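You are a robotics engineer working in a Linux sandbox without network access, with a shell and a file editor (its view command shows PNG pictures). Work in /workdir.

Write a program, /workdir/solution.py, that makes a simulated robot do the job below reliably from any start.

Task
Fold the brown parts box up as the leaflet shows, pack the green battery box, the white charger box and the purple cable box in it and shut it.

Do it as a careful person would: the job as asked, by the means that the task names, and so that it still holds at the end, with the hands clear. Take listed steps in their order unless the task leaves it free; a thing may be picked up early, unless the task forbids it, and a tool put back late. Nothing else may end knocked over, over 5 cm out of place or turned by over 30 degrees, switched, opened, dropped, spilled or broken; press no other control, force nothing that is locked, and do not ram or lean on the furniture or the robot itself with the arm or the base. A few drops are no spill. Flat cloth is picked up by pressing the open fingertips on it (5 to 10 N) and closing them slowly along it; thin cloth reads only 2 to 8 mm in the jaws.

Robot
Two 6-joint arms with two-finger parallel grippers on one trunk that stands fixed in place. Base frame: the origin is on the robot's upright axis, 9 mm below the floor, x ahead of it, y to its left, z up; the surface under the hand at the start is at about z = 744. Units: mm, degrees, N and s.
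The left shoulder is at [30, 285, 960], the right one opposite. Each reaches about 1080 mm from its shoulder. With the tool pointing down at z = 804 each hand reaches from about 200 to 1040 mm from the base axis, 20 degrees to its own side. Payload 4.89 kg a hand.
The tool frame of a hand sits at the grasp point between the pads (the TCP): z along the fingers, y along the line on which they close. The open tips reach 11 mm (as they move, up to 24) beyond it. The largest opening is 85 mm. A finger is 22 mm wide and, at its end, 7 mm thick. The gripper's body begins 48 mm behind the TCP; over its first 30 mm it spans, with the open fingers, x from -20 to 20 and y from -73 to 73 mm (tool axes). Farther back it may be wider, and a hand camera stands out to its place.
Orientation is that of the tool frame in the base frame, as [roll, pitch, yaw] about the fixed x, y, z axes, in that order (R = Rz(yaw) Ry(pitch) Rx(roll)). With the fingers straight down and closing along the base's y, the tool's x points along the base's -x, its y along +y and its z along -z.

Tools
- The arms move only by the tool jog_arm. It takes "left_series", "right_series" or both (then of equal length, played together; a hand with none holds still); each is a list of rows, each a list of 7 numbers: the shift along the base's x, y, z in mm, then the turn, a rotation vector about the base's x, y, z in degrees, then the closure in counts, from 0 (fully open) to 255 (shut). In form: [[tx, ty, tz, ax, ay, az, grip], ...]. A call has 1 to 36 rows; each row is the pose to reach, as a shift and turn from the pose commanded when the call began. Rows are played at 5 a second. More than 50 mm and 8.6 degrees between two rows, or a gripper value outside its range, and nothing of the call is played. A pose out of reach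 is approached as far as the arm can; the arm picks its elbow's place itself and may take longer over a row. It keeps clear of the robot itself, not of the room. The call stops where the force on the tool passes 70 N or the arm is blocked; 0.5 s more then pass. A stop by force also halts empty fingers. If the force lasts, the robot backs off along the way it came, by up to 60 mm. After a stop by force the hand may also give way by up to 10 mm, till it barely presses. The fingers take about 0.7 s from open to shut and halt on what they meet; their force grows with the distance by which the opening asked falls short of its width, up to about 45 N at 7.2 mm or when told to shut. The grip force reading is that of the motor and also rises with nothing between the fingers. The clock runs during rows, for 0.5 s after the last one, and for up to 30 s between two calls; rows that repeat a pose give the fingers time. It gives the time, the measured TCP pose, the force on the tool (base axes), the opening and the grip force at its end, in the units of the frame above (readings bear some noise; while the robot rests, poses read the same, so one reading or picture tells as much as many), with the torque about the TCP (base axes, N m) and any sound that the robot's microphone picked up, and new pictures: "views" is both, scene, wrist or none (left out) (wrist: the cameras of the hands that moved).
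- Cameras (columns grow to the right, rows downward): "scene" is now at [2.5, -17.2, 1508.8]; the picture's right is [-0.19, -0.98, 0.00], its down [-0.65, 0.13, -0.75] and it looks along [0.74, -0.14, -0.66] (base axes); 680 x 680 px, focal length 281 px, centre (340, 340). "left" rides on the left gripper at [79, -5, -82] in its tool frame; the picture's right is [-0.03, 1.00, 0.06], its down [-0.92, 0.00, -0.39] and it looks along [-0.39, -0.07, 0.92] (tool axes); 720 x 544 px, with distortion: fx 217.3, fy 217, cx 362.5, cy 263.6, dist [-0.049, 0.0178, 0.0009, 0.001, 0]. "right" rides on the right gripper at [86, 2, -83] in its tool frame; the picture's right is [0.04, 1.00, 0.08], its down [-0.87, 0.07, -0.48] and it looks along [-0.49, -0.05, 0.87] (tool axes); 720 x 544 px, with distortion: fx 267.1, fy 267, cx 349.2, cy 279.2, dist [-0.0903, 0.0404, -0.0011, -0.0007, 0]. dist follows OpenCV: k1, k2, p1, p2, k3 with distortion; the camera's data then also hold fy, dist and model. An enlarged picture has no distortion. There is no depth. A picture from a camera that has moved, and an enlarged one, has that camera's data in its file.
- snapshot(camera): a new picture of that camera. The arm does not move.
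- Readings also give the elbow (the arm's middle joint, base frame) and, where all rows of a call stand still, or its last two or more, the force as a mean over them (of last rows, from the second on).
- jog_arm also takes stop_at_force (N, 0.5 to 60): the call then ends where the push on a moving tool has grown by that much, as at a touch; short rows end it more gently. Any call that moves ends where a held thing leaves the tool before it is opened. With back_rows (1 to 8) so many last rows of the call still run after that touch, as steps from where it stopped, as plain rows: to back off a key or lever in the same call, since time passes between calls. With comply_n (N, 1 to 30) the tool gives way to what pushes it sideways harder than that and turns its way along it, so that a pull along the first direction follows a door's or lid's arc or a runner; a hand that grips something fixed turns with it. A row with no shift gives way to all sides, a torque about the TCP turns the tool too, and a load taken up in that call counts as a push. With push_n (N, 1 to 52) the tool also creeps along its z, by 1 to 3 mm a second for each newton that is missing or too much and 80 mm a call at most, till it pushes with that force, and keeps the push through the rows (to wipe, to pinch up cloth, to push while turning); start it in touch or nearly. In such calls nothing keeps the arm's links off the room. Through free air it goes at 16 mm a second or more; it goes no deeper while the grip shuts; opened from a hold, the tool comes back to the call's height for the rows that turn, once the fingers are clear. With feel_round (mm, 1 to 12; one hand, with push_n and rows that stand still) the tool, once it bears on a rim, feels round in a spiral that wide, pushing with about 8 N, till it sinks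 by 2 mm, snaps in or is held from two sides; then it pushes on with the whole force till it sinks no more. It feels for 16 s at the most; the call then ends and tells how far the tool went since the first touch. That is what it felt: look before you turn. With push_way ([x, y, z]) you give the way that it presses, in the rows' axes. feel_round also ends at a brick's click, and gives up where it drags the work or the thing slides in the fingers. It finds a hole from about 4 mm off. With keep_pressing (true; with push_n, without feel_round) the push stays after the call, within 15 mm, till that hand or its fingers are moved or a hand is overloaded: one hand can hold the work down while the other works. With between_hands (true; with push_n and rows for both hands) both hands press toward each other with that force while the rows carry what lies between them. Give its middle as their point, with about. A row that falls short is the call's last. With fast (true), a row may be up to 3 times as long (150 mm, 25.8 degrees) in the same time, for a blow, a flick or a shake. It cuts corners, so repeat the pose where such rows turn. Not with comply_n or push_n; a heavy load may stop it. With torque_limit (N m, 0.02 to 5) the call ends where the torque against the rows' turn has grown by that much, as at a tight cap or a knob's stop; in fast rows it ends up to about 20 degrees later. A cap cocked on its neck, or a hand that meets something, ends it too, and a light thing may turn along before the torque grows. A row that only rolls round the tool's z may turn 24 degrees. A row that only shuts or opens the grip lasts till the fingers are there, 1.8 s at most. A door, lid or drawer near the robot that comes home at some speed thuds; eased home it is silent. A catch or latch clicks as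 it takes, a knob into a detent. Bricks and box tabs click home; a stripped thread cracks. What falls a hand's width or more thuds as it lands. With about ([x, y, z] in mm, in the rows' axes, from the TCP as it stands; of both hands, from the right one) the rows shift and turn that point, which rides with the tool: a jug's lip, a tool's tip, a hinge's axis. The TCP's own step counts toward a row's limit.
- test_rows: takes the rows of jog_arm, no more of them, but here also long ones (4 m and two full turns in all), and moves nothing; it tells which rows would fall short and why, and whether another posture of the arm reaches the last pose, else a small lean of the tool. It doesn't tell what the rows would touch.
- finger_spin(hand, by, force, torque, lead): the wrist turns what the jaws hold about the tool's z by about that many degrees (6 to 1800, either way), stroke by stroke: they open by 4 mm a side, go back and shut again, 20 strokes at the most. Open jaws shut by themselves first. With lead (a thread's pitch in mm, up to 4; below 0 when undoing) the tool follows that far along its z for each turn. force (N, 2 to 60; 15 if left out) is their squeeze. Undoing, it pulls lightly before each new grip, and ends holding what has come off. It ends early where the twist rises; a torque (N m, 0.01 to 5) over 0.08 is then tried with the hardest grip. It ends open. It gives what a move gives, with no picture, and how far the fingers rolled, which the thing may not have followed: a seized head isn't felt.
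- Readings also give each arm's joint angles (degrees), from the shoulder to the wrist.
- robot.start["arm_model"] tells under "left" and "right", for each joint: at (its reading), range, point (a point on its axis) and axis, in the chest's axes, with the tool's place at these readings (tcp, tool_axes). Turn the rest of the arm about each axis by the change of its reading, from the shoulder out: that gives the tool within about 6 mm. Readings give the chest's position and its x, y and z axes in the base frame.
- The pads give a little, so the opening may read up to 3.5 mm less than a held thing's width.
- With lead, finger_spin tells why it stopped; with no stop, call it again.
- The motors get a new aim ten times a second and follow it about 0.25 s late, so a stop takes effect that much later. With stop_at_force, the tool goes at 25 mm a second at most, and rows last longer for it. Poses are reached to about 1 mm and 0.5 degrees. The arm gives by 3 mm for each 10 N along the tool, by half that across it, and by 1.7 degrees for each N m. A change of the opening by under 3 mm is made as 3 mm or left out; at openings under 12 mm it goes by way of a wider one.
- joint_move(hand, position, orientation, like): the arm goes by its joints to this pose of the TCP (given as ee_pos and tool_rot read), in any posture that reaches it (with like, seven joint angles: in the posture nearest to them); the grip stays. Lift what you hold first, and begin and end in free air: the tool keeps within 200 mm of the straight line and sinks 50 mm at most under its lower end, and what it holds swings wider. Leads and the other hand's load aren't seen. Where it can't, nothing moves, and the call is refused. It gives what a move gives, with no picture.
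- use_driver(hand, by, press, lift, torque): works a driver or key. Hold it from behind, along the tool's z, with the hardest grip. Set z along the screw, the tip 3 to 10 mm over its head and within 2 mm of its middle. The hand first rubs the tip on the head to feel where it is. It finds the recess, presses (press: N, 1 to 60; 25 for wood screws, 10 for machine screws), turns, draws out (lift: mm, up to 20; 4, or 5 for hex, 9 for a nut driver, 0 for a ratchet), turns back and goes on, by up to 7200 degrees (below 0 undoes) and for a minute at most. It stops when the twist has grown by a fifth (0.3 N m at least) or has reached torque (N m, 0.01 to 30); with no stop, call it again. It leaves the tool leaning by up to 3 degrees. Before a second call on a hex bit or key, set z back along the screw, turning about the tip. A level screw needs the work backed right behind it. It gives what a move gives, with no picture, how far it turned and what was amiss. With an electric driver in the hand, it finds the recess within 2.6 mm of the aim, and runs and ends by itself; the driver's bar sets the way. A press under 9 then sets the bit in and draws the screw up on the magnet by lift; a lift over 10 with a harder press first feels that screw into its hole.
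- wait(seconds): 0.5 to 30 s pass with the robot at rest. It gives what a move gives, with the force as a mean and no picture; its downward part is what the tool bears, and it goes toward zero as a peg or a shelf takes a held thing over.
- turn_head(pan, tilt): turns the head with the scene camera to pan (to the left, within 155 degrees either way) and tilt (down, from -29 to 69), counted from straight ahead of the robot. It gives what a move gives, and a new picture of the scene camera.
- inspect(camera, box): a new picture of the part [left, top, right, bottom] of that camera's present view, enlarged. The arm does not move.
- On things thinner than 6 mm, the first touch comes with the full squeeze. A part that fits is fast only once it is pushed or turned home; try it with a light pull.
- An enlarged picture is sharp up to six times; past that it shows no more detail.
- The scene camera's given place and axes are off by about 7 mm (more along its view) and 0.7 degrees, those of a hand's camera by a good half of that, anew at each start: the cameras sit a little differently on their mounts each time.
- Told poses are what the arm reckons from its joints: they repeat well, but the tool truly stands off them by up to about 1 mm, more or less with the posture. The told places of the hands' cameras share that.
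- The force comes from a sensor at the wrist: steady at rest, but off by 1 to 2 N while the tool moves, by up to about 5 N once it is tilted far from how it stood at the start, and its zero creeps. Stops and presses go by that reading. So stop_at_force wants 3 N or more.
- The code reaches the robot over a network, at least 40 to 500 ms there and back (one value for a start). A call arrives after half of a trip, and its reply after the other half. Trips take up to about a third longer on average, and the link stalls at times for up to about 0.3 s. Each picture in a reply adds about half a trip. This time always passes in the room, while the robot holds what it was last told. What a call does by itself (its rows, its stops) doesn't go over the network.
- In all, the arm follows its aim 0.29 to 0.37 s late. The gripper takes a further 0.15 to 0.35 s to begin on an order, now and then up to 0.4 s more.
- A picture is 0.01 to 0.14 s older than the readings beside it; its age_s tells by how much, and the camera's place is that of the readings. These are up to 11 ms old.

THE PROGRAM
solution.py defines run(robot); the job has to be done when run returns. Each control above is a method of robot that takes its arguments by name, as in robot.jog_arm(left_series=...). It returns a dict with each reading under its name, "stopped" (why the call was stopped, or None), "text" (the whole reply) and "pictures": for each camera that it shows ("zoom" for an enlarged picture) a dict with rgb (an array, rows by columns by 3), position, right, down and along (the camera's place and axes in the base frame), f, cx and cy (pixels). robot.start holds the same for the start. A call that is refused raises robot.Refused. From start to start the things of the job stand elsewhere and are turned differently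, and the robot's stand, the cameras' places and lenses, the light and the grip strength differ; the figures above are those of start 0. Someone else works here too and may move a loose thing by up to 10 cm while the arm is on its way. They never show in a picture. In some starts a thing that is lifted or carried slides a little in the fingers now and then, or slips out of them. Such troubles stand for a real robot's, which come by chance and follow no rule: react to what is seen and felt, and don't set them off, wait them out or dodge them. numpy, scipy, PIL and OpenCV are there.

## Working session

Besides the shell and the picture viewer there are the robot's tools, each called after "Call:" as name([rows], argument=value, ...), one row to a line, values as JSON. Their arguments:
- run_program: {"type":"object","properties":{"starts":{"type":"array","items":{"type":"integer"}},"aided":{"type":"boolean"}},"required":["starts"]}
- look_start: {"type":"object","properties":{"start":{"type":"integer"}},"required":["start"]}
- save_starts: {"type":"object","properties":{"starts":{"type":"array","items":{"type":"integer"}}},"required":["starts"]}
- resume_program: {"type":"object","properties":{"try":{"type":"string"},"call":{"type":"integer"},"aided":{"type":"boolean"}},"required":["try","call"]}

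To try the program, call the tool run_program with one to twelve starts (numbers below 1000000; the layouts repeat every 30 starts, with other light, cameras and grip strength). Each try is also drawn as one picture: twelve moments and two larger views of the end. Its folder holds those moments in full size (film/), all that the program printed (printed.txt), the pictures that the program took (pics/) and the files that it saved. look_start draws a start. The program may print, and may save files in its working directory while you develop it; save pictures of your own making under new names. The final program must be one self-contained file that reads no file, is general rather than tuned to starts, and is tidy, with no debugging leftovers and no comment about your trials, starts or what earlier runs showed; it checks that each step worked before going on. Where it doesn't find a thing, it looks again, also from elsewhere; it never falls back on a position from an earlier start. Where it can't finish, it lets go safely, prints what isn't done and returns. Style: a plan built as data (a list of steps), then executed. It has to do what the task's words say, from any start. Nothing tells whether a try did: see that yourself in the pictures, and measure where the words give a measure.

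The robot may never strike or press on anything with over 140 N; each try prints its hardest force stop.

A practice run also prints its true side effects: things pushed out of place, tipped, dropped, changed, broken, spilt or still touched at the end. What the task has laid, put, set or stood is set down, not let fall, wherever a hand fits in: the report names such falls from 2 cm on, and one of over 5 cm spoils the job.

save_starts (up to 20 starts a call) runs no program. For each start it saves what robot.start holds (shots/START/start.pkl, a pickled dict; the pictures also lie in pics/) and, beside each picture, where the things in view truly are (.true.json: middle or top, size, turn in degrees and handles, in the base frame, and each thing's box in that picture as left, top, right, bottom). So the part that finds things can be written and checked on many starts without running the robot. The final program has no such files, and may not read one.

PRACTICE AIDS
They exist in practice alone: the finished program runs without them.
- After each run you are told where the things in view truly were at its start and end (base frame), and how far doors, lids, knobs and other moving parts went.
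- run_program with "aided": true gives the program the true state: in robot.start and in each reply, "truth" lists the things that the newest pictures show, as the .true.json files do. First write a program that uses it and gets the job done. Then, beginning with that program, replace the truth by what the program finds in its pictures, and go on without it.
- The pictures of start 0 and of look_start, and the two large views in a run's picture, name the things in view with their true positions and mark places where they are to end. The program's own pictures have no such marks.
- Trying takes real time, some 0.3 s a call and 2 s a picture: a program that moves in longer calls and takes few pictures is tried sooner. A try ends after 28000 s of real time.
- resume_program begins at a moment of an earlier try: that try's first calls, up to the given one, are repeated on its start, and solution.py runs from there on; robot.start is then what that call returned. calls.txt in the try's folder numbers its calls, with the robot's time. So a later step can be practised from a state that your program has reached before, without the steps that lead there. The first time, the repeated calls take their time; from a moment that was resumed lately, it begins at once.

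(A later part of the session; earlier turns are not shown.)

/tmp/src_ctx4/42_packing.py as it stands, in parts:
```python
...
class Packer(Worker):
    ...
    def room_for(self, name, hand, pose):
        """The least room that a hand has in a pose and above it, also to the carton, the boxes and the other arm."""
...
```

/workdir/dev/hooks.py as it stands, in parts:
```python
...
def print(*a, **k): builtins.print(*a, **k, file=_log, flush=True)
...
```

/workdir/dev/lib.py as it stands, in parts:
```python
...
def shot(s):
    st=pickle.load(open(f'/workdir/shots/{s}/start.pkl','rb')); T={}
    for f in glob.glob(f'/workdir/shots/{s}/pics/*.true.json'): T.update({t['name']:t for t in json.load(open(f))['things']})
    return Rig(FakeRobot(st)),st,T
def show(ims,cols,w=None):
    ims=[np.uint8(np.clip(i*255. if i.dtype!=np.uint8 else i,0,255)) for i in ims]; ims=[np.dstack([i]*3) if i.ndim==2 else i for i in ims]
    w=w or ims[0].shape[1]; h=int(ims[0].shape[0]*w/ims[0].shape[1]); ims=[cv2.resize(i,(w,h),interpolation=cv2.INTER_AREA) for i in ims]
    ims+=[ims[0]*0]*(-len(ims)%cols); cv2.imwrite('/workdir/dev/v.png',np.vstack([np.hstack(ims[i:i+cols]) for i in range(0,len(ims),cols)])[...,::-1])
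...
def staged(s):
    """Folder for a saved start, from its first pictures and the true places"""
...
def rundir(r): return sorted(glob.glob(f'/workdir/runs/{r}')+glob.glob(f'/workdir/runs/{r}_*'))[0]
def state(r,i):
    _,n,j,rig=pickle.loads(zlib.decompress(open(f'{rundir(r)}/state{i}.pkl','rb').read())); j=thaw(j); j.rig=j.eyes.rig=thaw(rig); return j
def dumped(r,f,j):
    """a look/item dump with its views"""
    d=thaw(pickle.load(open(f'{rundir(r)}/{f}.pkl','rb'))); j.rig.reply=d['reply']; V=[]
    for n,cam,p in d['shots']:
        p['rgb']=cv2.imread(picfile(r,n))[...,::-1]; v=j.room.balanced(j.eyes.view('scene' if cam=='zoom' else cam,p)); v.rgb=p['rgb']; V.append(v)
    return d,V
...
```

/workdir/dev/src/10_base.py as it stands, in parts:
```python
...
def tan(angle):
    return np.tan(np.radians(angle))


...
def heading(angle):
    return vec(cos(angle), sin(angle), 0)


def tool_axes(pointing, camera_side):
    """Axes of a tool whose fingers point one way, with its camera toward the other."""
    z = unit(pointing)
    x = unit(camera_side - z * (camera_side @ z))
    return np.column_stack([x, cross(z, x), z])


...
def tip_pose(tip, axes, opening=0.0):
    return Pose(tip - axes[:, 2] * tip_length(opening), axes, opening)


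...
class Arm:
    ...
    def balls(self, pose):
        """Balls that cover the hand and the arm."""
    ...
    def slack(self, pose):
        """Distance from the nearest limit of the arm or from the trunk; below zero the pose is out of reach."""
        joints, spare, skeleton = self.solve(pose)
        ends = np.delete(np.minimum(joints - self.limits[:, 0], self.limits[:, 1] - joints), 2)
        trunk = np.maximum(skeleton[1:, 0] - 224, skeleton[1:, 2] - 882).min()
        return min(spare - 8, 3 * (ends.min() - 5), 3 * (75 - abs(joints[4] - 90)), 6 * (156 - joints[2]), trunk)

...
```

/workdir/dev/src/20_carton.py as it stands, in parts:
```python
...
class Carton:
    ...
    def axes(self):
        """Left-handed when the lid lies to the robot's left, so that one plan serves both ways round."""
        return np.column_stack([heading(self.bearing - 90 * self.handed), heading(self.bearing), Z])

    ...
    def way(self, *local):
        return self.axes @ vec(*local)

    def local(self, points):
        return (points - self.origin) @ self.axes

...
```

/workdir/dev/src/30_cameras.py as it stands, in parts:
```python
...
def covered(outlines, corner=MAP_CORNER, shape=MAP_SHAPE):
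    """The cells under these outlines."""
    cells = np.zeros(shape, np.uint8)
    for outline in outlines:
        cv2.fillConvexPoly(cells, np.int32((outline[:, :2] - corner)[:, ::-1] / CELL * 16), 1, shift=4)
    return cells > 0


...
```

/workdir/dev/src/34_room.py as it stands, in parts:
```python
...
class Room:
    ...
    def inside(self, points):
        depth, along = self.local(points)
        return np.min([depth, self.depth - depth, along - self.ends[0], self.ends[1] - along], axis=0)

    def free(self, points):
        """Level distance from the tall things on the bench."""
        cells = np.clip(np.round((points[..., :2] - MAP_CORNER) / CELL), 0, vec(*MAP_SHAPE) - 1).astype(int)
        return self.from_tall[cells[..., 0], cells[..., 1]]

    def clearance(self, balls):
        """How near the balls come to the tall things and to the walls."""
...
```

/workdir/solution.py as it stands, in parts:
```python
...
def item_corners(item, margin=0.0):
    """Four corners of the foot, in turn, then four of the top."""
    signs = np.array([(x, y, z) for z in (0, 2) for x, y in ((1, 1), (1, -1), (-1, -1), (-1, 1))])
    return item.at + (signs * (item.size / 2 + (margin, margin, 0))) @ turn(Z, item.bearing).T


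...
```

Call:
run_program(starts=[53,58,32,33,35,36,43,46], aided=true)

```text
start 53: the program ran to its end; ended at 727 s after 381 calls; force stops 0; side effects: none; picture: runs/031_start53/film.png
truly, at the start (base frame, mm): brown parts box middle [756.0, 81.0, 738.0], turned -164.0 degrees; green battery box middle [854.0, 302.0, 746.0], turned 80.0 degrees; brown parts box inside top [756.0, 80.0, 739.0], turned -164.0 degrees; white charger box middle [994.0, -261.0, 750.0], turned 65.0 degrees; purple cable box middle [880.0, -343.0, 746.0], turned 71.0 degrees; brown parts box right lid wing middle [703.0, -155.0, 738.0], turned to 0.0 degrees (shut 90.0, open 0.0); brown parts box right front ear middle [604.0, 148.0, 738.0], turned to -0.0 degrees (shut 90.0, open 0.0); brown parts box lid flap middle [843.0, -212.0, 738.0], turned to 0.0 degrees (shut 90.0, open 0.0); brown parts box right side middle [634.0, 45.0, 738.0], turned to 0.0 degrees (shut 90.0, open 0.0); brown parts box lid middle [815.0, -118.0, 738.0], turned to 0.0 degrees (shut 90.0, open 0.0); brown parts box right back ear middle [664.0, -55.0, 738.0], turned to 0.0 degrees (shut 90.0, open 0.0); brown parts box wall top middle [718.0, 210.0, 738.0], turned to -0.0 degrees (shut 90.0, open 0.0); brown parts box inner wall middle [710.0, 237.0, 738.0], turned to -0.0 degrees (shut 90.0, open 0.0); brown parts box front wall middle [726.0, 183.0, 738.0], turned to -0.0 degrees (shut 90.0, open 0.0); brown parts box back wall middle [786.0, -20.0, 738.0], turned to -0.0 degrees (shut 90.0, open 0.0); brown parts box left lid wing middle [929.0, -88.0, 738.0], turned to 0.0 degrees (shut 90.0, open 0.0)
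truly, at the end (base frame, mm): brown parts box wall top middle [675.0, 200.0, 790.0], turned to 89.5 degrees (shut 90.0, open 0.0); brown parts box front wall middle [675.0, 203.0, 764.0], turned to 89.5 degrees (shut 90.0, open 0.0); brown parts box inner wall middle [676.0, 198.0, 765.0], turned to 89.7 degrees (shut 90.0, open 0.0); brown parts box lid flap middle [676.0, 194.0, 766.0], turned to 86.7 degrees (shut 90.0, open 0.0); brown parts box right lid wing middle [593.0, 105.0, 768.0], turned to 90.0 degrees (shut 90.0, open 0.0); brown parts box right side middle [589.0, 106.0, 764.0], turned to 89.4 degrees (shut 90.0, open 0.0); brown parts box right back ear middle [630.0, 35.0, 764.0], turned to 89.5 degrees (shut 90.0, open 0.0); brown parts box lid middle [690.0, 119.0, 789.0], turned to 93.2 degrees (shut 90.0, open 0.0); brown parts box back wall middle [703.0, 45.0, 764.0], turned to 87.7 degrees (shut 90.0, open 0.0); brown parts box left side middle [788.0, 142.0, 764.0], turned to 89.3 degrees (shut 90.0, open 0.0)
truly, parts that move: brown parts box right lid wing turns from 90 (shut) to 0 (open) degrees: 0 at the start, 0 to 169.6 on the way, 90 at the end; brown parts box right front ear turns from 90 (shut) to 0 (open) degrees: -0 at the start, -19 to 140.2 on the way, 89.6 at the end; brown parts box lid flap turns from 90 (shut) to 0 (open) degrees: 0 at the start, 0 to 98.1 on the way, 86.7 at the end; brown parts box right side turns from 90 (shut) to 0 (open) degrees: 0 at the start, 0 to 146.7 on the way, 89.4 at the end; brown parts box lid turns from 90 (shut) to 0 (open) degrees: 0 at the start, -1.9 to 93.2 on the way, 93.2 at the end; brown parts box right back ear turns from 90 (shut) to 0 (open) degrees: 0 at the start, -18.9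 to 170.8 on the way, 89.5 at the end; brown parts box wall top turns from 90 (shut) to 0 (open) degrees: -0 at the start, -0 to 112.9 on the way, 89.5 at the end; brown parts box inner wall turns from 90 (shut) to 0 (open) degrees: -0 at the start, -0 to 93.7 on the way, 89.7 at the end

start 58: the program ran to its end; ended at 697 s after 407 calls; force stops 0; side effects: none; picture: runs/031_start58/film.png
truly, at the start (base frame, mm): brown parts box middle [758.0, 49.0, 731.0], turned 179.0 degrees; green battery box middle [787.0, 334.0, 739.0], turned 11.0 degrees; brown parts box inside top [758.0, 48.0, 732.0], turned 179.0 degrees; white charger box middle [681.0, -449.0, 741.0], turned 109.0 degrees; purple cable box middle [773.0, -392.0, 739.0], turned -149.0 degrees; brown parts box right front ear middle [634.0, 159.0, 731.0], turned to -0.0 degrees (shut 90.0, open 0.0); brown parts box right lid wing middle [635.0, -159.0, 731.0], turned to 0.0 degrees (shut 90.0, open 0.0); brown parts box right side middle [631.0, 52.0, 731.0], turned to 0.0 degrees (shut 90.0, open 0.0); brown parts box lid flap middle [751.0, -257.0, 731.0], turned to 0.0 degrees (shut 90.0, open 0.0); brown parts box front wall middle [761.0, 155.0, 731.0], turned to -0.0 degrees (shut 90.0, open 0.0); brown parts box wall top middle [762.0, 183.0, 731.0], turned to -0.0 degrees (shut 90.0, open 0.0); brown parts box inner wall middle [762.0, 211.0, 731.0], turned to -0.0 degrees (shut 90.0, open 0.0); brown parts box right back ear middle [629.0, -53.0, 731.0], turned to 0.0 degrees (shut 90.0, open 0.0); brown parts box lid middle [753.0, -159.0, 731.0], turned to 0.0 degrees (shut 90.0, open 0.0); brown parts box back wall middle [756.0, -57.0, 731.0], turned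 to -0.0 degrees (shut 90.0, open 0.0)
truly, at the end (base frame, mm): brown parts box wall top middle [683.0, 210.0, 783.0], turned to 88.6 degrees (shut 90.0, open 0.0); brown parts box front wall middle [683.0, 213.0, 757.0], turned to 89.5 degrees (shut 90.0, open 0.0); brown parts box inner wall middle [683.0, 207.0, 758.0], turned to 90.6 degrees (shut 90.0, open 0.0); brown parts box lid flap middle [684.0, 204.0, 759.0], turned to 86.8 degrees (shut 90.0, open 0.0); brown parts box right lid wing middle [595.0, 120.0, 762.0], turned to 90.0 degrees (shut 90.0, open 0.0); brown parts box right side middle [591.0, 122.0, 757.0], turned to 89.3 degrees (shut 90.0, open 0.0); brown parts box lid middle [692.0, 128.0, 782.0], turned to 93.1 degrees (shut 90.0, open 0.0); brown parts box right back ear middle [627.0, 48.0, 757.0], turned to 89.6 degrees (shut 90.0, open 0.0); brown parts box back wall middle [701.0, 53.0, 757.0], turned to 87.7 degrees (shut 90.0, open 0.0); brown parts box left side middle [792.0, 144.0, 757.0], turned to 89.3 degrees (shut 90.0, open 0.0)
truly, parts that move: brown parts box right front ear turns from 90 (shut) to 0 (open) degrees: -0 at the start, -20.8 to 140.6 on the way, 89.6 at the end; brown parts box right lid wing turns from 90 (shut) to 0 (open) degrees: 0 at the start, 0 to 168.5 on the way, 90 at the end; brown parts box right side turns from 90 (shut) to 0 (open) degrees: 0 at the start, 0 to 147.4 on the way, 89.3 at the end; brown parts box lid flap turns from 90 (shut) to 0 (open) degrees: 0 at the start, 0 to 97.4 on the way, 86.8 at the end; brown parts box front wall turns from 90 (shut) to 0 (open) degrees: -0 at the start, -0 to 95 on the way, 89.5 at the end; brown parts box wall top turns from 90 (shut) to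 0 (open) degrees: -0 at the start, -0 to 114.4 on the way, 88.6 at the end; brown parts box inner wall turns from 90 (shut) to 0 (open) degrees: -0 at the start, -0 to 105.8 on the way, 90.6 at the end; brown parts box right back ear turns from 90 (shut) to 0 (open) degrees: 0 at the start, -20.8 to 169.6 on the way, 89.6 at the end

start 32: the program ran to its end; ended at 522 s after 309 calls; force stops 0; side effects: none; picture: runs/031_start32/film.png
truly, at the start (base frame, mm): brown parts box middle [820.0, 93.0, 744.0], turned 153.0 degrees; green battery box middle [1077.0, -462.0, 750.0], turned 130.0 degrees; brown parts box inside top [820.0, 92.0, 745.0], turned 153.0 degrees; white charger box middle [832.0, -312.0, 755.0], turned 4.0 degrees; purple cable box middle [915.0, 361.0, 752.0], turned 51.0 degrees; brown parts box right front ear middle [755.0, 246.0, 744.0], turned to -0.0 degrees (shut 90.0, open 0.0); brown parts box right side middle [707.0, 151.0, 744.0], turned to 0.0 degrees (shut 90.0, open 0.0); brown parts box wall top middle [881.0, 213.0, 744.0], turned to -0.0 degrees (shut 90.0, open 0.0); brown parts box front wall middle [868.0, 188.0, 744.0], turned to -0.0 degrees (shut 90.0, open 0.0); brown parts box inner wall middle [893.0, 238.0, 744.0], turned to -0.0 degrees (shut 90.0, open 0.0); brown parts box lid flap middle [682.0, -179.0, 744.0], turned to 0.0 degrees (shut 90.0, open 0.0); brown parts box right back ear middle [660.0, 57.0, 744.0], turned to 0.0 degrees (shut 90.0, open 0.0); brown parts box lid middle [727.0, -92.0, 744.0], turned to -0.0 degrees (shut 90.0, open 0.0); brown parts box right lid wing middle [620.0, -42.0, 744.0], turned to 0.0 degrees (shut 90.0, open 0.0); brown parts box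 left lid wing middle [830.0, -148.0, 744.0], turned to 0.0 degrees (shut 90.0, open 0.0); brown parts box back wall middle [773.0, -1.0, 744.0], turned to -0.0 degrees (shut 90.0, open 0.0)
truly, at the end (base frame, mm): brown parts box middle [759.0, 126.0, 744.0], turned -174.0 degrees; green battery box middle [1077.0, -462.0, 750.0], turned 130.0 degrees; brown parts box inside top [759.0, 125.0, 745.0], turned -174.0 degrees; white charger box middle [832.0, -312.0, 755.0], turned 4.0 degrees; purple cable box middle [915.0, 361.0, 752.0], turned 51.0 degrees; brown parts box right lid wing middle [680.0, -67.0, 826.0], turned to 90.2 degrees (shut 90.0, open 0.0); brown parts box lid flap middle [785.0, -134.0, 865.0], turned to 51.4 degrees (shut 90.0, open 0.0); brown parts box lid middle [778.0, -64.0, 806.0], turned to -0.5 degrees (shut 90.0, open 0.0); brown parts box wall top middle [751.0, 203.0, 796.0], turned to 88.4 degrees (shut 90.0, open 0.0); brown parts box front wall middle [751.0, 206.0, 770.0], turned to 89.5 degrees (shut 90.0, open 0.0); brown parts box inner wall middle [751.0, 200.0, 770.0], turned to 90.8 degrees (shut 90.0, open 0.0); brown parts box right back ear middle [694.0, 42.0, 769.0], turned to 89.2 degrees (shut 90.0, open 0.0); brown parts box right side middle [658.0, 116.0, 770.0], turned to 90.1 degrees (shut 90.0, open 0.0); brown parts box left lid wing middle [874.0, -48.0, 826.0], turned to 90.0 degrees (shut 90.0, open 0.0); brown parts box back wall middle [769.0, 24.0, 756.0], turned to 29.5 degrees (shut 90.0, open 0.0); brown parts box left back ear middle [840.0, 56.0, 770.0], turned to 88.8 degrees (shut 90.0, open 0.0)
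truly, parts that move: brown parts box right front ear turns from 90 (shut) to 0 (open) degrees: -0 at the start, -19.1 to 140.8 on the way, 89.6 at the end; brown parts box right side turns from 90 (shut) to 0 (open) degrees: 0 at the start, 0 to 146.7 on the way, 90.1 at the end; brown parts box wall top turns from 90 (shut) to 0 (open) degrees: -0 at the start, -0 to 113 on the way, 88.4 at the end; brown parts box front wall turns from 90 (shut) to 0 (open) degrees: -0 at the start, -0 to 95 on the way, 89.5 at the end; brown parts box inner wall turns from 90 (shut) to 0 (open) degrees: -0 at the start, -0 to 92.7 on the way, 90.8 at the end; brown parts box lid flap turns from 90 (shut) to 0 (open) degrees: 0 at the start, 0 to 101.1 on the way, 51.4 at the end; brown parts box right back ear turns from 90 (shut) to 0 (open) degrees: 0 at the start, -19.1 to 170.5 on the way, 89.2 at the end; brown parts box lid turns from 90 (shut) to 0 (open) degrees: -0 at the start, -2 to 0.1 on the way, -0.5 at the end

start 33: the program ran to its end; ended at 646 s after 363 calls; force stops 0; side effects: none; picture: runs/031_start33/film.png
truly, at the start (base frame, mm): brown parts box middle [826.0, -64.0, 742.0], turned -173.0 degrees; green battery box middle [844.0, 216.0, 749.0], turned -155.0 degrees; brown parts box inside top [826.0, -66.0, 743.0], turned -173.0 degrees; white charger box middle [843.0, -464.0, 754.0], turned 13.0 degrees; purple cable box middle [737.0, -468.0, 750.0], turned -109.0 degrees; brown parts box right front ear middle [688.0, 27.0, 742.0], turned to -0.0 degrees (shut 90.0, open 0.0); brown parts box right lid wing middle [733.0, -288.0, 742.0], turned to 0.0 degrees (shut 90.0, open 0.0); brown parts box inner wall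 middle [808.0, 97.0, 742.0], turned to -0.0 degrees (shut 90.0, open 0.0); brown parts box wall top middle [811.0, 69.0, 742.0], turned to -0.0 degrees (shut 90.0, open 0.0); brown parts box right side middle [700.0, -79.0, 742.0], turned to 0.0 degrees (shut 90.0, open 0.0); brown parts box front wall middle [814.0, 41.0, 742.0], turned to -0.0 degrees (shut 90.0, open 0.0); brown parts box lid flap middle [861.0, -368.0, 742.0], turned to 0.0 degrees (shut 90.0, open 0.0); brown parts box right back ear middle [712.0, -183.0, 742.0], turned to 0.0 degrees (shut 90.0, open 0.0); alcohol spray bottle middle [882.0, -695.0, 845.0], turned 15.0 degrees; brown parts box lid middle [850.0, -271.0, 742.0], turned to 0.0 degrees (shut 90.0, open 0.0)
truly, at the end (base frame, mm): brown parts box wall top middle [809.0, 108.0, 794.0], turned to 89.0 degrees (shut 90.0, open 0.0); brown parts box front wall middle [809.0, 110.0, 768.0], turned to 89.5 degrees (shut 90.0, open 0.0); brown parts box inner wall middle [808.0, 105.0, 769.0], turned to 90.2 degrees (shut 90.0, open 0.0); brown parts box lid flap middle [808.0, 101.0, 768.0], turned to 86.2 degrees (shut 90.0, open 0.0); brown parts box right side middle [706.0, 32.0, 768.0], turned to 89.4 degrees (shut 90.0, open 0.0); brown parts box right lid wing middle [709.0, 30.0, 772.0], turned to 89.6 degrees (shut 90.0, open 0.0); brown parts box right back ear middle [732.0, -46.0, 768.0], turned to 89.6 degrees (shut 90.0, open 0.0); brown parts box lid middle [807.0, 24.0, 792.0], turned to 93.6 degrees (shut 90.0, open 0.0); brown parts box back wall middle [805.0, -51.0, 768.0], turned to 87.8 degrees (shut 90.0, open 0.0); brown parts box left side middle [908.0, 28.0, 768.0], turned to 89.4 degrees (shut 90.0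, open 0.0)
truly, parts that move: brown parts box right front ear turns from 90 (shut) to 0 (open) degrees: -0 at the start, -21.4 to 140.9 on the way, 89.6 at the end; brown parts box right lid wing turns from 90 (shut) to 0 (open) degrees: 0 at the start, 0 to 167.7 on the way, 89.6 at the end; brown parts box inner wall turns from 90 (shut) to 0 (open) degrees: -0 at the start, -0 to 104.9 on the way, 90.2 at the end; brown parts box wall top turns from 90 (shut) to 0 (open) degrees: -0 at the start, -0 to 114.4 on the way, 89 at the end; brown parts box right side turns from 90 (shut) to 0 (open) degrees: 0 at the start, 0 to 147.5 on the way, 89.4 at the end; brown parts box front wall turns from 90 (shut) to 0 (open) degrees: -0 at the start, -0 to 94.6 on the way, 89.5 at the end; brown parts box lid flap turns from 90 (shut) to 0 (open) degrees: 0 at the start, 0 to 99.8 on the way, 86.2 at the end; brown parts box right back ear turns from 90 (shut) to 0 (open) degrees: 0 at the start, -21.4 to 170.1 on the way, 89.6 at the end

start 35: the program ran to its end; ended at 764 s after 385 calls; force stops 0; side effects: none; picture: runs/031_start35/film.png
truly, at the start (base frame, mm): brown parts box middle [796.0, 9.0, 741.0], turned -165.0 degrees; green battery box middle [746.0, 343.0, 749.0], turned -22.0 degrees; brown parts box inside top [796.0, 8.0, 742.0], turned -165.0 degrees; white charger box middle [1094.0, -364.0, 752.0], turned 103.0 degrees; purple cable box middle [882.0, -463.0, 750.0], turned -119.0 degrees; brown parts box right front ear middle [646.0, 79.0, 741.0], turned to -0.0 degrees (shut 90.0, open 0.0); brown parts box inner wall middle [754.0, 165.0, 741.0], turned to -0.0 degrees (shut 90.0, open 0.0); brown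 parts box wall top middle [762.0, 138.0, 741.0], turned to -0.0 degrees (shut 90.0, open 0.0); brown parts box front wall middle [769.0, 111.0, 741.0], turned to -0.0 degrees (shut 90.0, open 0.0); brown parts box right side middle [673.0, -24.0, 741.0], turned to 0.0 degrees (shut 90.0, open 0.0); brown parts box right lid wing middle [737.0, -226.0, 741.0], turned to 0.0 degrees (shut 90.0, open 0.0); brown parts box right back ear middle [701.0, -125.0, 741.0], turned to 0.0 degrees (shut 90.0, open 0.0); brown parts box left front ear middle [891.0, 144.0, 741.0], turned to -0.0 degrees (shut 90.0, open 0.0); brown parts box lid flap middle [875.0, -287.0, 741.0], turned to 0.0 degrees (shut 90.0, open 0.0); brown parts box lid middle [850.0, -192.0, 741.0], turned to 0.0 degrees (shut 90.0, open 0.0); brown parts box left side middle [919.0, 42.0, 741.0], turned to 0.0 degrees (shut 90.0, open 0.0)
truly, at the end (base frame, mm): brown parts box wall top middle [776.0, 155.0, 793.0], turned to 89.6 degrees (shut 90.0, open 0.0); brown parts box front wall middle [776.0, 157.0, 767.0], turned to 89.5 degrees (shut 90.0, open 0.0); brown parts box inner wall middle [777.0, 152.0, 768.0], turned to 89.6 degrees (shut 90.0, open 0.0); brown parts box lid flap middle [777.0, 149.0, 768.0], turned to 87.3 degrees (shut 90.0, open 0.0); brown parts box right lid wing middle [689.0, 64.0, 771.0], turned to 90.0 degrees (shut 90.0, open 0.0); brown parts box right side middle [686.0, 66.0, 767.0], turned to 89.8 degrees (shut 90.0, open 0.0); brown parts box lid middle [786.0, 73.0, 792.0], turned to 92.7 degrees (shut 90.0, open 0.0); brown parts box back wall middle [796.0, -2.0, 767.0], turned to 88.5 degrees (shut 90.0, open 0.0); brown parts box left side middle [886.0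, 91.0, 767.0], turned to 89.3 degrees (shut 90.0, open 0.0)
truly, parts that move: brown parts box right front ear turns from 90 (shut) to 0 (open) degrees: -0 at the start, -18.2 to 139.8 on the way, 89.6 at the end; brown parts box inner wall turns from 90 (shut) to 0 (open) degrees: -0 at the start, -0 to 102.1 on the way, 89.6 at the end; brown parts box wall top turns from 90 (shut) to 0 (open) degrees: -0 at the start, -0 to 112.5 on the way, 89.6 at the end; brown parts box front wall turns from 90 (shut) to 0 (open) degrees: -0 at the start, -0 to 94.5 on the way, 89.5 at the end; brown parts box right side turns from 90 (shut) to 0 (open) degrees: 0 at the start, 0 to 146.3 on the way, 89.8 at the end; brown parts box right lid wing turns from 90 (shut) to 0 (open) degrees: 0 at the start, 0 to 168 on the way, 90 at the end; brown parts box right back ear turns from 90 (shut) to 0 (open) degrees: 0 at the start, -18.2 to 171.9 on the way, 90.9 at the end; brown parts box left front ear turns from 90 (shut) to 0 (open) degrees: -0 at the start, -25.7 to 136.8 on the way, 89.6 at the end

start 36: the program ran to its end; ended at 665 s after 375 calls; force stops 0; side effects: none; picture: runs/031_start36/film.png
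truly, at the start (base frame, mm): brown parts box middle [815.0, -236.0, 732.0], turned 145.0 degrees; green battery box middle [825.0, 76.0, 740.0], turned -159.0 degrees; brown parts box inside top [814.0, -237.0, 733.0], turned 145.0 degrees; white charger box middle [618.0, -738.0, 743.0], turned 84.0 degrees; purple cable box middle [718.0, -729.0, 740.0], turned -141.0 degrees; brown parts box right side middle [710.0, -164.0, 732.0], turned to 0.0 degrees (shut 90.0, open 0.0); brown parts box right front ear middle [771.0, -76.0, 732.0], turned to -0.0 degrees (shut 90.0, open 0.0); brown parts box lid flap middle [641.0, -487.0, 732.0], turned to 0.0 degrees (shut 90.0, open 0.0); brown parts box right back ear middle [651.0, -250.0, 732.0], turned to 0.0 degrees (shut 90.0, open 0.0); brown parts box right lid wing middle [598.0, -343.0, 732.0], turned to 0.0 degrees (shut 90.0, open 0.0); brown parts box lid middle [697.0, -407.0, 732.0], turned to 0.0 degrees (shut 90.0, open 0.0); brown parts box front wall middle [875.0, -149.0, 732.0], turned to -0.0 degrees (shut 90.0, open 0.0); brown parts box wall top middle [891.0, -125.0, 732.0], turned to -0.0 degrees (shut 90.0, open 0.0)
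truly, at the end (base frame, mm): brown parts box wall top middle [753.0, 163.0, 784.0], turned to 88.8 degrees (shut 90.0, open 0.0); brown parts box front wall middle [754.0, 166.0, 758.0], turned to 89.5 degrees (shut 90.0, open 0.0); brown parts box inner wall middle [753.0, 161.0, 759.0], turned to 90.4 degrees (shut 90.0, open 0.0); brown parts box lid flap middle [753.0, 157.0, 760.0], turned to 86.8 degrees (shut 90.0, open 0.0); brown parts box right lid wing middle [653.0, 87.0, 763.0], turned to 90.1 degrees (shut 90.0, open 0.0); brown parts box right side middle [650.0, 89.0, 758.0], turned to 89.3 degrees (shut 90.0, open 0.0); brown parts box right back ear middle [675.0, 11.0, 758.0], turned to 89.5 degrees (shut 90.0, open 0.0); brown parts box lid middle [751.0, 80.0, 783.0], turned to 93.0 degrees (shut 90.0, open 0.0); brown parts box back wall middle [748.0, 5.0, 758.0], turned to 87.7 degrees (shut 90.0, open 0.0); brown parts box left side middle [852.0, 83.0, 758.0], turned to 89.3 degrees (shut 90.0, open 0.0)
truly, parts that move: brown parts box right side turns from 90 (shut) to 0 (open) degrees: 0 at the start, 0 to 147.6 on the way, 89.3 at the end; brown parts box right front ear turns from 90 (shut) to 0 (open) degrees: -0 at the start, -21.3 to 140.5 on the way, 89.6 at the end; brown parts box lid flap turns from 90 (shut) to 0 (open) degrees: 0 at the start, 0 to 98.6 on the way, 86.8 at the end; brown parts box right back ear turns from 90 (shut) to 0 (open) degrees: 0 at the start, -21.3 to 169.7 on the way, 89.5 at the end; brown parts box right lid wing turns from 90 (shut) to 0 (open) degrees: 0 at the start, 0 to 167.4 on the way, 90.1 at the end; brown parts box lid turns from 90 (shut) to 0 (open) degrees: 0 at the start, -2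 to 93 on the way, 93 at the end; brown parts box front wall turns from 90 (shut) to 0 (open) degrees: -0 at the start, -0 to 93.1 on the way, 89.5 at the end; brown parts box wall top turns from 90 (shut) to 0 (open) degrees: -0 at the start, -0 to 111.1 on the way, 88.8 at the end

start 43: the program ran to its end; ended at 666 s after 389 calls; force stops 0; side effects: none; picture: runs/031_start43/film.png
truly, at the start (base frame, mm): brown parts box middle [822.0, -135.0, 734.0], turned 21.0 degrees; green battery box middle [809.0, -558.0, 742.0], turned 58.0 degrees; brown parts box inside top [821.0, -134.0, 735.0], turned 21.0 degrees; white charger box middle [852.0, -407.0, 744.0], turned 133.0 degrees; purple cable box middle [827.0, 275.0, 742.0], turned 94.0 degrees; brown parts box left front ear middle [742.0, -280.0, 734.0], turned to -0.0 degrees (shut 90.0, open 0.0); brown parts box left lid wing middle [635.0, 20.0, 734.0], turned to 0.0 degrees (shut 90.0, open 0.0); brown parts box lid flap middle [711.0, 150.0, 734.0], turned to 0.0 degrees (shut 90.0, open 0.0); brown parts box left side middle [703.0, -181.0, 734.0], turned to 0.0 degrees (shut 90.0, open 0.0); brown parts box inner wall middle [880.0, -286.0, 734.0], turned to -0.0 degrees (shut 90.0, open 0.0); brown parts box wall top middle [870.0, -260.0, 734.0], turned to -0.0 degrees (shut 90.0, open 0.0); brown parts box front wall middle [860.0, -233.0, 734.0], turned to -0.0 degrees (shut 90.0, open 0.0); brown parts box lid middle [747.0, 59.0, 734.0], turned to 0.0 degrees (shut 90.0, open 0.0); brown parts box left back ear middle [665.0, -83.0, 734.0], turned to 0.0 degrees (shut 90.0, open 0.0); brown parts box back wall middle [783.0, -36.0, 734.0], turned to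 -0.0 degrees (shut 90.0, open 0.0); brown parts box right lid wing middle [855.0, 105.0, 734.0], turned to 0.0 degrees (shut 90.0, open 0.0)
truly, at the end (base frame, mm): brown parts box wall top middle [728.0, -249.0, 786.0], turned to 89.5 degrees (shut 90.0, open 0.0); brown parts box front wall middle [727.0, -251.0, 760.0], turned to 89.5 degrees (shut 90.0, open 0.0); brown parts box inner wall middle [728.0, -246.0, 761.0], turned to 89.7 degrees (shut 90.0, open 0.0); brown parts box lid flap middle [728.0, -243.0, 763.0], turned to 87.0 degrees (shut 90.0, open 0.0); brown parts box left lid wing middle [638.0, -160.0, 765.0], turned to 89.9 degrees (shut 90.0, open 0.0); brown parts box left side middle [634.0, -162.0, 760.0], turned to 89.3 degrees (shut 90.0, open 0.0); brown parts box left back ear middle [669.0, -88.0, 760.0], turned to 89.5 degrees (shut 90.0, open 0.0); brown parts box lid middle [735.0, -166.0, 785.0], turned to 92.8 degrees (shut 90.0, open 0.0); brown parts box back wall middle [742.0, -91.0, 760.0], turned to 87.7 degrees (shut 90.0, open 0.0); brown parts box right side middle [836.0, -181.0, 760.0], turned to 89.3 degrees (shut 90.0, open 0.0)
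truly, parts that move: brown parts box left front ear turns from 90 (shut) to 0 (open) degrees: -0 at the start, -18.3 to 137.6 on the way, 89.6 at the end; brown parts box left lid wing turns from 90 (shut) to 0 (open) degrees: 0 at the start, 0 to 166.1 on the way, 89.9 at the end; brown parts box lid flap turns from 90 (shut) to 0 (open) degrees: 0 at the start, 0 to 98.7 on the way, 87 at the end; brown parts box left side turns from 90 (shut) to 0 (open) degrees: 0 at the start, 0 to 146.4 on the way, 89.3 at the end; brown parts box inner wall turns from 90 (shut) to 0 (open) degrees: -0 at the start, -0 to 105.6 on the way, 89.7 at the end; brown parts box wall top turns from 90 (shut) to 0 (open) degrees: -0 at the start, -0 to 112.4 on the way, 89.5 at the end; brown parts box front wall turns from 90 (shut) to 0 (open) degrees: -0 at the start, -0 to 94 on the way, 89.5 at the end; brown parts box lid turns from 90 (shut) to 0 (open) degrees: 0 at the start, -2 to 92.8 on the way, 92.8 at the end

start 46: the program ran to its end; ended at 773 s after 375 calls; force stops 0; side effects: none; picture: runs/031_start46/film.png
truly, at the start (base frame, mm): brown parts box middle [841.0, -156.0, 736.0], turned 27.0 degrees; green battery box middle [726.0, -439.0, 743.0], turned 100.0 degrees; brown parts box inside top [841.0, -155.0, 737.0], turned 27.0 degrees; white charger box middle [921.0, -406.0, 747.0], turned -17.0 degrees; purple cable box middle [805.0, 208.0, 744.0], turned 156.0 degrees; brown parts box lid flap middle [701.0, 116.0, 736.0], turned to 0.0 degrees (shut 90.0, open 0.0); brown parts box left lid wing middle [639.0, -22.0, 736.0], turned to 0.0 degrees (shut 90.0, open 0.0); brown parts box lid middle [746.0, 29.0, 736.0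], turned to 0.0 degrees (shut 90.0, open 0.0); alcohol spray bottle middle [718.0, -637.0, 839.0], turned 160.0 degrees; brown parts box left back ear middle [681.0, -121.0, 736.0], turned to 0.0 degrees (shut 90.0, open 0.0); brown parts box right lid wing middle [849.0, 86.0, 736.0], turned to 0.0 degrees (shut 90.0, open 0.0); brown parts box back wall middle [793.0, -62.0, 736.0], turned to -0.0 degrees (shut 90.0, open 0.0)
truly, at the end (base frame, mm): brown parts box wall top middle [706.0, -175.0, 788.0], turned to 89.5 degrees (shut 90.0, open 0.0); brown parts box front wall middle [706.0, -177.0, 762.0], turned to 89.5 degrees (shut 90.0, open 0.0); brown parts box inner wall middle [706.0, -172.0, 762.0], turned to 89.7 degrees (shut 90.0, open 0.0); brown parts box lid flap middle [707.0, -168.0, 764.0], turned to 86.9 degrees (shut 90.0, open 0.0); brown parts box left lid wing middle [613.0, -90.0, 766.0], turned to 89.7 degrees (shut 90.0, open 0.0); brown parts box left side middle [609.0, -92.0, 762.0], turned to 89.3 degrees (shut 90.0, open 0.0); brown parts box left back ear middle [641.0, -16.0, 762.0], turned to 89.5 degrees (shut 90.0, open 0.0); brown parts box lid middle [710.0, -92.0, 787.0], turned to 93.0 degrees (shut 90.0, open 0.0); brown parts box back wall middle [714.0, -17.0, 762.0], turned to 87.7 degrees (shut 90.0, open 0.0); alcohol spray bottle middle [718.0, -637.0, 839.0], turned 160.0 degrees; brown parts box right lid wing middle [806.0, -100.0, 766.0], turned to 94.7 degrees (shut 90.0, open 0.0); brown parts box right side middle [811.0, -102.0, 762.0], turned to 89.3 degrees (shut 90.0, open 0.0)
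truly, parts that move: brown parts box lid flap turns from 90 (shut) to 0 (open) degrees: 0 at the start, 0 to 103.3 on the way, 86.9 at the end; brown parts box left lid wing turns from 90 (shut) to 0 (open) degrees: 0 at the start, 0 to 171.9 on the way, 89.7 at the end; brown parts box lid turns from 90 (shut) to 0 (open) degrees: 0 at the start, -1.9 to 93 on the way, 93 at the end; brown parts box left back ear turns from 90 (shut) to 0 (open) degrees: 0 at the start, -22.1 to 170.9 on the way, 89.5 at the end; brown parts box right lid wing turns from 90 (shut) to 0 (open) degrees: 0 at the start, 0 to 172 on the way, 94.7 at the end; brown parts box back wall turns from 90 (shut) to 0 (open) degrees: -0 at the start, -0.2 to 90.5 on the way, 87.7 at the end; brown parts box left front ear turns from 90 (shut) to 0 (open) degrees: -0 at the start, -22.1 to 138.5 on the way, 89.6 at the end; brown parts box front wall turns from 90 (shut) to 0 (open) degrees: -0 at the start, -0 to 93.2 on the way, 89.5 at the end
```

```bash
cd /workdir; dev/logs 031 | cut -c1-1300
```

```text
== 031_start32 spot 691,89 -86 from 821,93 243 aside []|[1#13] item 19 green NONE|[3#56] item 62 green NONE|[5#85] look 99 a96 nfe=-6 nbe=-6|[6#99] look 106 a91 ffe=-9 fbe=-9|[16#231] look 242 a97 err -2,1,0|[20#279] slide 282 green|pack the green battery box: no hand gets at the green battery box|slide 292 green|pack the green battery box: no hand gets at the green battery box|slide 302 green|pack the green battery box: no hand gets at the green battery box|Not done: pack the green battery box; pack the white charger box; pack the purple cable box; shut the lid with its wings and flap inside
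== 031_start33 spot 730,-6 -95 from 825,-65 276 aside ['green']|[1#13] item 21 green err -2,2,-1,-4,-1|24 green left 0 0 w46.3 got47.6 18.4N|[3#66] item 72 white err 1,-8,0,2,3|[5#88] look 102 a94 nfe=-7 nbe=-7|[6#102] look 109 a90 ffe=-7 fbe=-7|[16#234] look 246 a91 mv 11,-2,3 fwg=44|[19#269] look 283 a95 err 2,0,0|[20#283] item 288 green err -3,-1,-1,-4,-1|291 green left 180 0 w46.5 got47.6 18.8N|item 301 green err -2,-1,0,-4,0|[21#301] 311 white right 450 0 w55.6 got54.0 12.3N|look 315 a97 err 2,1,0 flap=51!58|item 321 white err 5,-2,0,0,-9|[22#321] 331 purple right 180 0 w41.2 got40.0 16.0N|[23#341] look 363 a94 err 2,2,0|[24#363] The carton is folded, packed and shut.
== 031_start35 spot 717,38 -85 from 795,8 285 aside []|[1#13] item 19 green err -2,2,-1,-9,-2|item 19 white NONE|[3#56] item 62 green err -1,3,-1,-10,-2|item 62 white NONE|[5#85] look 99 a92 nfe=-5 nbe=-5|[6#99] look 106 a92 err 2,0,1 ffe=-10 fbe=-10|[18#261] look 270 a94 err 2,0,0|[20#284] 293 green left 180 0 w49.6 got49.1 25.6N|[21#303] slide 307 white|item 316 white NONE|item 321 white moved -179,-1|332 white right 0 0 w46.1 got44.8 18.9N|item 342 white err 3,1,1,-4,-1|[22#342] 352 purple right 180 12 w41.4 got40.3 17.8N|[23#363] look 385 a94 nbe=91!85|[24#385] The carton is folded, packed and shut.
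== 031_start36 item 7 white err -3,-3,0,0,-7|item 10 white err -3,-3,0,0,-7|spot 675,53 -96 from 815,-235 235 aside ['green']|[1#13] item 21 green err 1,3,0,-2,0|24 green left 0 -12 w46.9 got47.3 19.8N|[2#36] look 52 a97 mv -10,-1,-3|[5#89] look 103 a94 nfe=-7 nbe=-7|[6#103] look 110 a92 ffe=-10 fbe=-10|[11#165] look 194 a93 nfe=90!84 ffe=90!84|[20#292] item 297 green err -3,2,0,-3,0|300 green left 0 -12 w46.5 got47.3 19.2N|[21#310] STOP 319 stopped in row 2 (right hand): the held thing left the tool; the commanded pose|321 white right 0 0 w44.1 got42.9 20.7N|look 326 a96 fwg=90!95|item 332 white err 5,1,-1,-5,-3|[22#332] 342 purple right 0 0 w39.7 got38.3 22.4N|[24#375] The carton is folded, packed and shut.
== 031_start43 spot 669,-119 86 from 822,-135 111 aside []|[1#13] item 19 green err 6,-12,0,1,-3|item 19 purple NONE|item 24 green moved -4,13|[3#56] item 62 green err 5,-10,0,1,-3|item 62 green moved 4,-12|item 62 purple NONE|item 67 green moved -4,12|[5#85] look 99 a92 nfe=-5 nbe=-5|[6#99] look 106 a94 ffe=-7 fbe=-7|[11#161] look 191 a91 fw=90!84 nfe=90!83 ffe=90!83|[12#191] STOP 197 stopped in row 11 (right hand): the force on the tool changed by as much as was|[16#232] look 243 a95 mv 11,-2,-3|[20#284] pack the green battery box: the fingers met something on their way down to the green battery box|item 304 green NONE|item 309 green err 7,-11,1,-3,-1|item 309 green moved 76,15|item 309 purple NONE|item 311 green moved -8,12|316 green right 0 0 w47.1 got47.2 16.7N|[21#326] 336 white right 270 0 w54.6 got53.7 15.9N|item 346 white err 2,1,0,1,-8|[22#346] 356 purple left 0 12 w38.3 got37.5 16.8N|[23#367] look 389 a90 mv 1,-10,1 err 0,2,0|[24#389] The carton is folded, packed and shut.
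== 031_start46 spot 641,-46 88 from 842,-155 117 aside ['purpl']|[1#13] item 19 green NONE|32 purple left 180 0 w41.2 got40.2 14.7N|[3#73] item 79 green NONE|[5#102] look 116 a92 nfe=-8 nbe=-8|[6#116] look 123 a87 ffe=-9 fbe=-9|[11#177] look 206 a92 nfe=90!84 ffe=90!84|[16#247] look 264 a95 fwg=95|[20#295] 303 green right 0 0 w46.4 got46.4 16.7N|[21#313] 323 white right 450 0 w50.7 got49.9 18.4N|item 333 white err 5,0,0,2,-8|[22#333] 343 purple left 0 -12 w41.1 got40.2 14.8N|[24#375] The carton is folded, packed and shut.
== 031_start53 spot 626,66 -84 from 756,81 286 aside ['green']|[1#13] item 19 purple err -4,3,4,-7,-6|slide 19 green|item 27 green moved 78,-2|item 27 purple err -4,1,2,-7,-4|[3#62] item 68 purple err -4,2,2,0,-7|[5#84] look 98 a94 nfe=-6 nbe=-6|[6#98] look 105 a93 ffe=-9 fbe=-10|[20#287] slide 290 green|item 299 green moved 17,78|item 299 purple NONE|308 green left 0 0 w47.4 got46.8 18.6N|[21#318] 328 white right 0 -12 w47.6 got46.5 17.3N|look 333 a94 flap=50!56|item 339 white err 9,1,1,-6,-8|[22#339] 349 purple right 0 0 w38.4 got37.2 17.4N|[24#381] The carton is folded, packed and shut.
== 031_start58 spot 624,75 -87 from 758,48 269 aside ['green']|[1#13] 24 green left 0 0 w50.5 got51.2 19.7N|[5#89] look 103 a94 err 0,2,0 nfe=-7 nbe=-7|[6#103] look 110 a92 ffe=-9 fbe=-10|[9#133] look 149 a94 err 0,2,0|[12#196] look 207 a96 err 1,2,1|[16#237] look 249 a98 fwg=45|[17#255] look 259 a99 err 0,2,0|[20#294] 302 green left 0 0 w51.0 got51.2 19.9N|[21#312] 322 white right 450 -12 w51.6 got50.8 22.2N|item 332 white NONE|item 337 white NONE|[22#344] 353 purple right 0 0 w35.9 got34.8 21.5N|STOP 354 stopped in row 7 (right hand): the held thing left the tool; the commanded pose|pack the purple cable box: it slipped out of the fingers|item 369 white NONE|375 purple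 right 0 0 w36.2 got34.8 20.7N|[23#385] look 407 a97 err 1,2,0|[24#407] The carton is folded, packed and shut.
```

```bash
cd /workdir
cat > /tmp/g.py <<'E'
exec(open('/workdir/dev/lib.py').read())
j=state('031_start32',20); r=j.room; n='green battery box'; it=j.items[n]
print(it, 'local',r.local(it.at),'depth',r.depth,'ends',r.ends,r.walls,'free',r.free(item_corners(it)),'inside',r.inside(item_corners(it)))
arm=j.rig.arms['right']
for lean in (15,30,45,55):
    out=[]
    for angle in range(90,271,30):
        l=heading(angle)*tan(lean); axes=tool_axes(-Z-l,l); p=tip_pose(it.at+Z*it.size[2]-axes[:,0]*11,axes)
        out.append('%d:s%.0f,c%.0f,r%.0f'%(angle,arm.slack(p),r.clearance(arm.balls(p)),j.room_for(n,'right',p)))
    print(lean,*out)
d,V=dumped('031_start32','item067g',j) if os.path.exists(rundir('031_start32')+'/item067g.pkl') else dumped('031_start32','item062g',j)
H=np.uint8(np.clip(r.heights,0,255))[::-1,::-1][:250,100:500]
im=np.dstack([H,H,np.uint8(r.bare*120)[::-1,::-1][:250,100:500]]); im[covered([item_corners(it)[:4]])[::-1,::-1][:250,100:500]]=(0,255,0)
sc=cv2.imread(rundir('031_start32')+'/pics/'+sorted(f for f in os.listdir(rundir('031_start32')+'/pics') if f.endswith('zoom.png'))[2])[...,::-1]
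show([cv2.copyMakeBorder(im,0,150,0,0,0),V[2].rgb],2,500)
E
python3 /tmp/g.py
```

```text
Item(at=array([1077.5, -463.4,  742.4]), bearing=np.float64(219.52498085394967), size=array([98.6, 42.2, 17. ])) local (np.float64(404.9580657879644), np.float64(-428.41106959349764)) depth 689.5318365652686 ends [-591.9  602.1] [(-1, np.float64(-606.853158700168))] free [146. 128. 112. 140. 146. 128. 112. 140.] inside [117.5 151.7 209.4 175.2 117.5 151.7 209.4 175.2]
15 90:s-101,c-49,r-515 120:s-73,c-52,r-365 150:s-52,c-53,r-260 180:s-46,c-58,r-230 210:s-54,c-53,r-275 240:s-76,c-35,r-380 270:s-107,c-45,r-545
30 90:s-103,c-2,r-515 120:s-44,c-37,r-200 150:s-4,c-53,r-53 180:s11,c-37,r-37 210:s-5,c-57,r-57 240:s-50,c-81,r-245 270:s-116,c-102,r-590
45 90:s-109,c-34,r-530 120:s-28,c3,r-110 150:s27,c-19,r-19 180:s49,c0,r0 210:s28,c-62,r-62 240:s-32,c-119,r-140 270:s-130,c-152,r-650
55 90:s-114,c-40,r-545 120:s-27,c27,r-80 150:s35,c-1,r-1 180:s62,c0,r0 210:s38,c-76,r-76 240:s-25,c-140,r-140 270:s-143,c-182,r-725
```

View /workdir/dev/v.png

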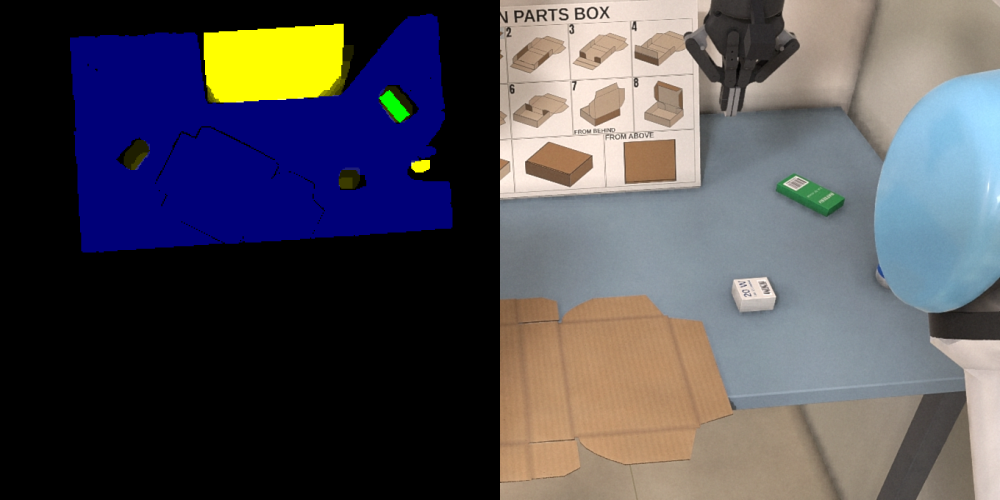

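```bash
cd /workdir; cat > /tmp/g.py <<'E'
exec(open('/workdir/dev/lib.py').read())
j=state('031_start32',20); r=j.room; n='green battery box'; it=j.items[n]
arm=j.rig.arms['right']; ft=r.from_tall.copy()
for lean in (35,45,55,62):
    out=[]
    for angle in range(120,181,15):
        l=heading(angle)*tan(lean); axes=tool_axes(-Z-l,l); p=tip_pose(it.at+Z*it.size[2]-axes[:,0]*11,axes); b=arm.balls(p)
        r.from_tall=ft*0+900; w=r.clearance(b); r.from_tall=ft; k=np.argmin([r.clearance(q[None]) for q in b])
        out.append('%d:s%.0f,wall%.0f,c%.0f(b%d),r%.0f'%(angle,arm.slack(p),w,r.clearance(b),k,j.room_for(n,'right',p)))
    print(lean,*out)
for s in range(30):
    T=shot(s)[2]; j=staged(s); out=[]
    for n,it in j.items.items():
        d,a=j.room.local(it.at)
        if d>330 or a-j.room.ends[0]<200: out.append(f'{n[0]}({d:.0f},{a-j.room.ends[0]:.0f})')
    if out: print(s,*out,end='; ')
E
python3 /tmp/g.py
```

```text
35 120:s-37,wall93,c-23(b27),r-170 135:s-11,wall83,c-45(b27),r-45 150:s9,wall68,c-41(b27),r-41 165:s22,wall46,c-26(b28),r-26 180:s26,wall14,c-21(b26),r-21
45 120:s-28,wall104,c3(b27),r-110 135:s3,wall92,c-17(b27),r-17 150:s27,wall73,c-19(b27),r-19 165:s44,wall52,c-2(b28),r-2 180:s49,wall15,c0(b18),r0
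55 120:s-27,wall113,c27(b27),r-80 135:s7,wall101,c5(b27),r5 150:s35,wall79,c-1(b27),r-1 165:s55,wall55,c14(b28),r14 180:s62,wall14,c0(b20),r0
62 120:s-33,wall118,c43(b27),r-110 135:s2,wall106,c17(b27),r2 150:s34,wall84,c3(b27),r-3 165:s56,wall58,c22(b28),r22 180:s63,wall13,c2(b16),r2
1 p(413,209) w(309,173); 2 g(407,160); 4 p(150,146); 5 p(190,195) w(409,276); 7 w(347,313); 8 p(273,126); 9 w(400,303); 10 w(462,376); 11 w(436,363); 12 g(137,134) p(239,158); 13 g(229,175); 15 w(75,148); 16 w(346,322); 18 p(281,190) w(334,308); 19 w(363,323); 21 w(355,238); 22 p(218,137); 23 w(392,344); 25 g(381,250); 26 g(291,166); 28 w(88,176); 
```

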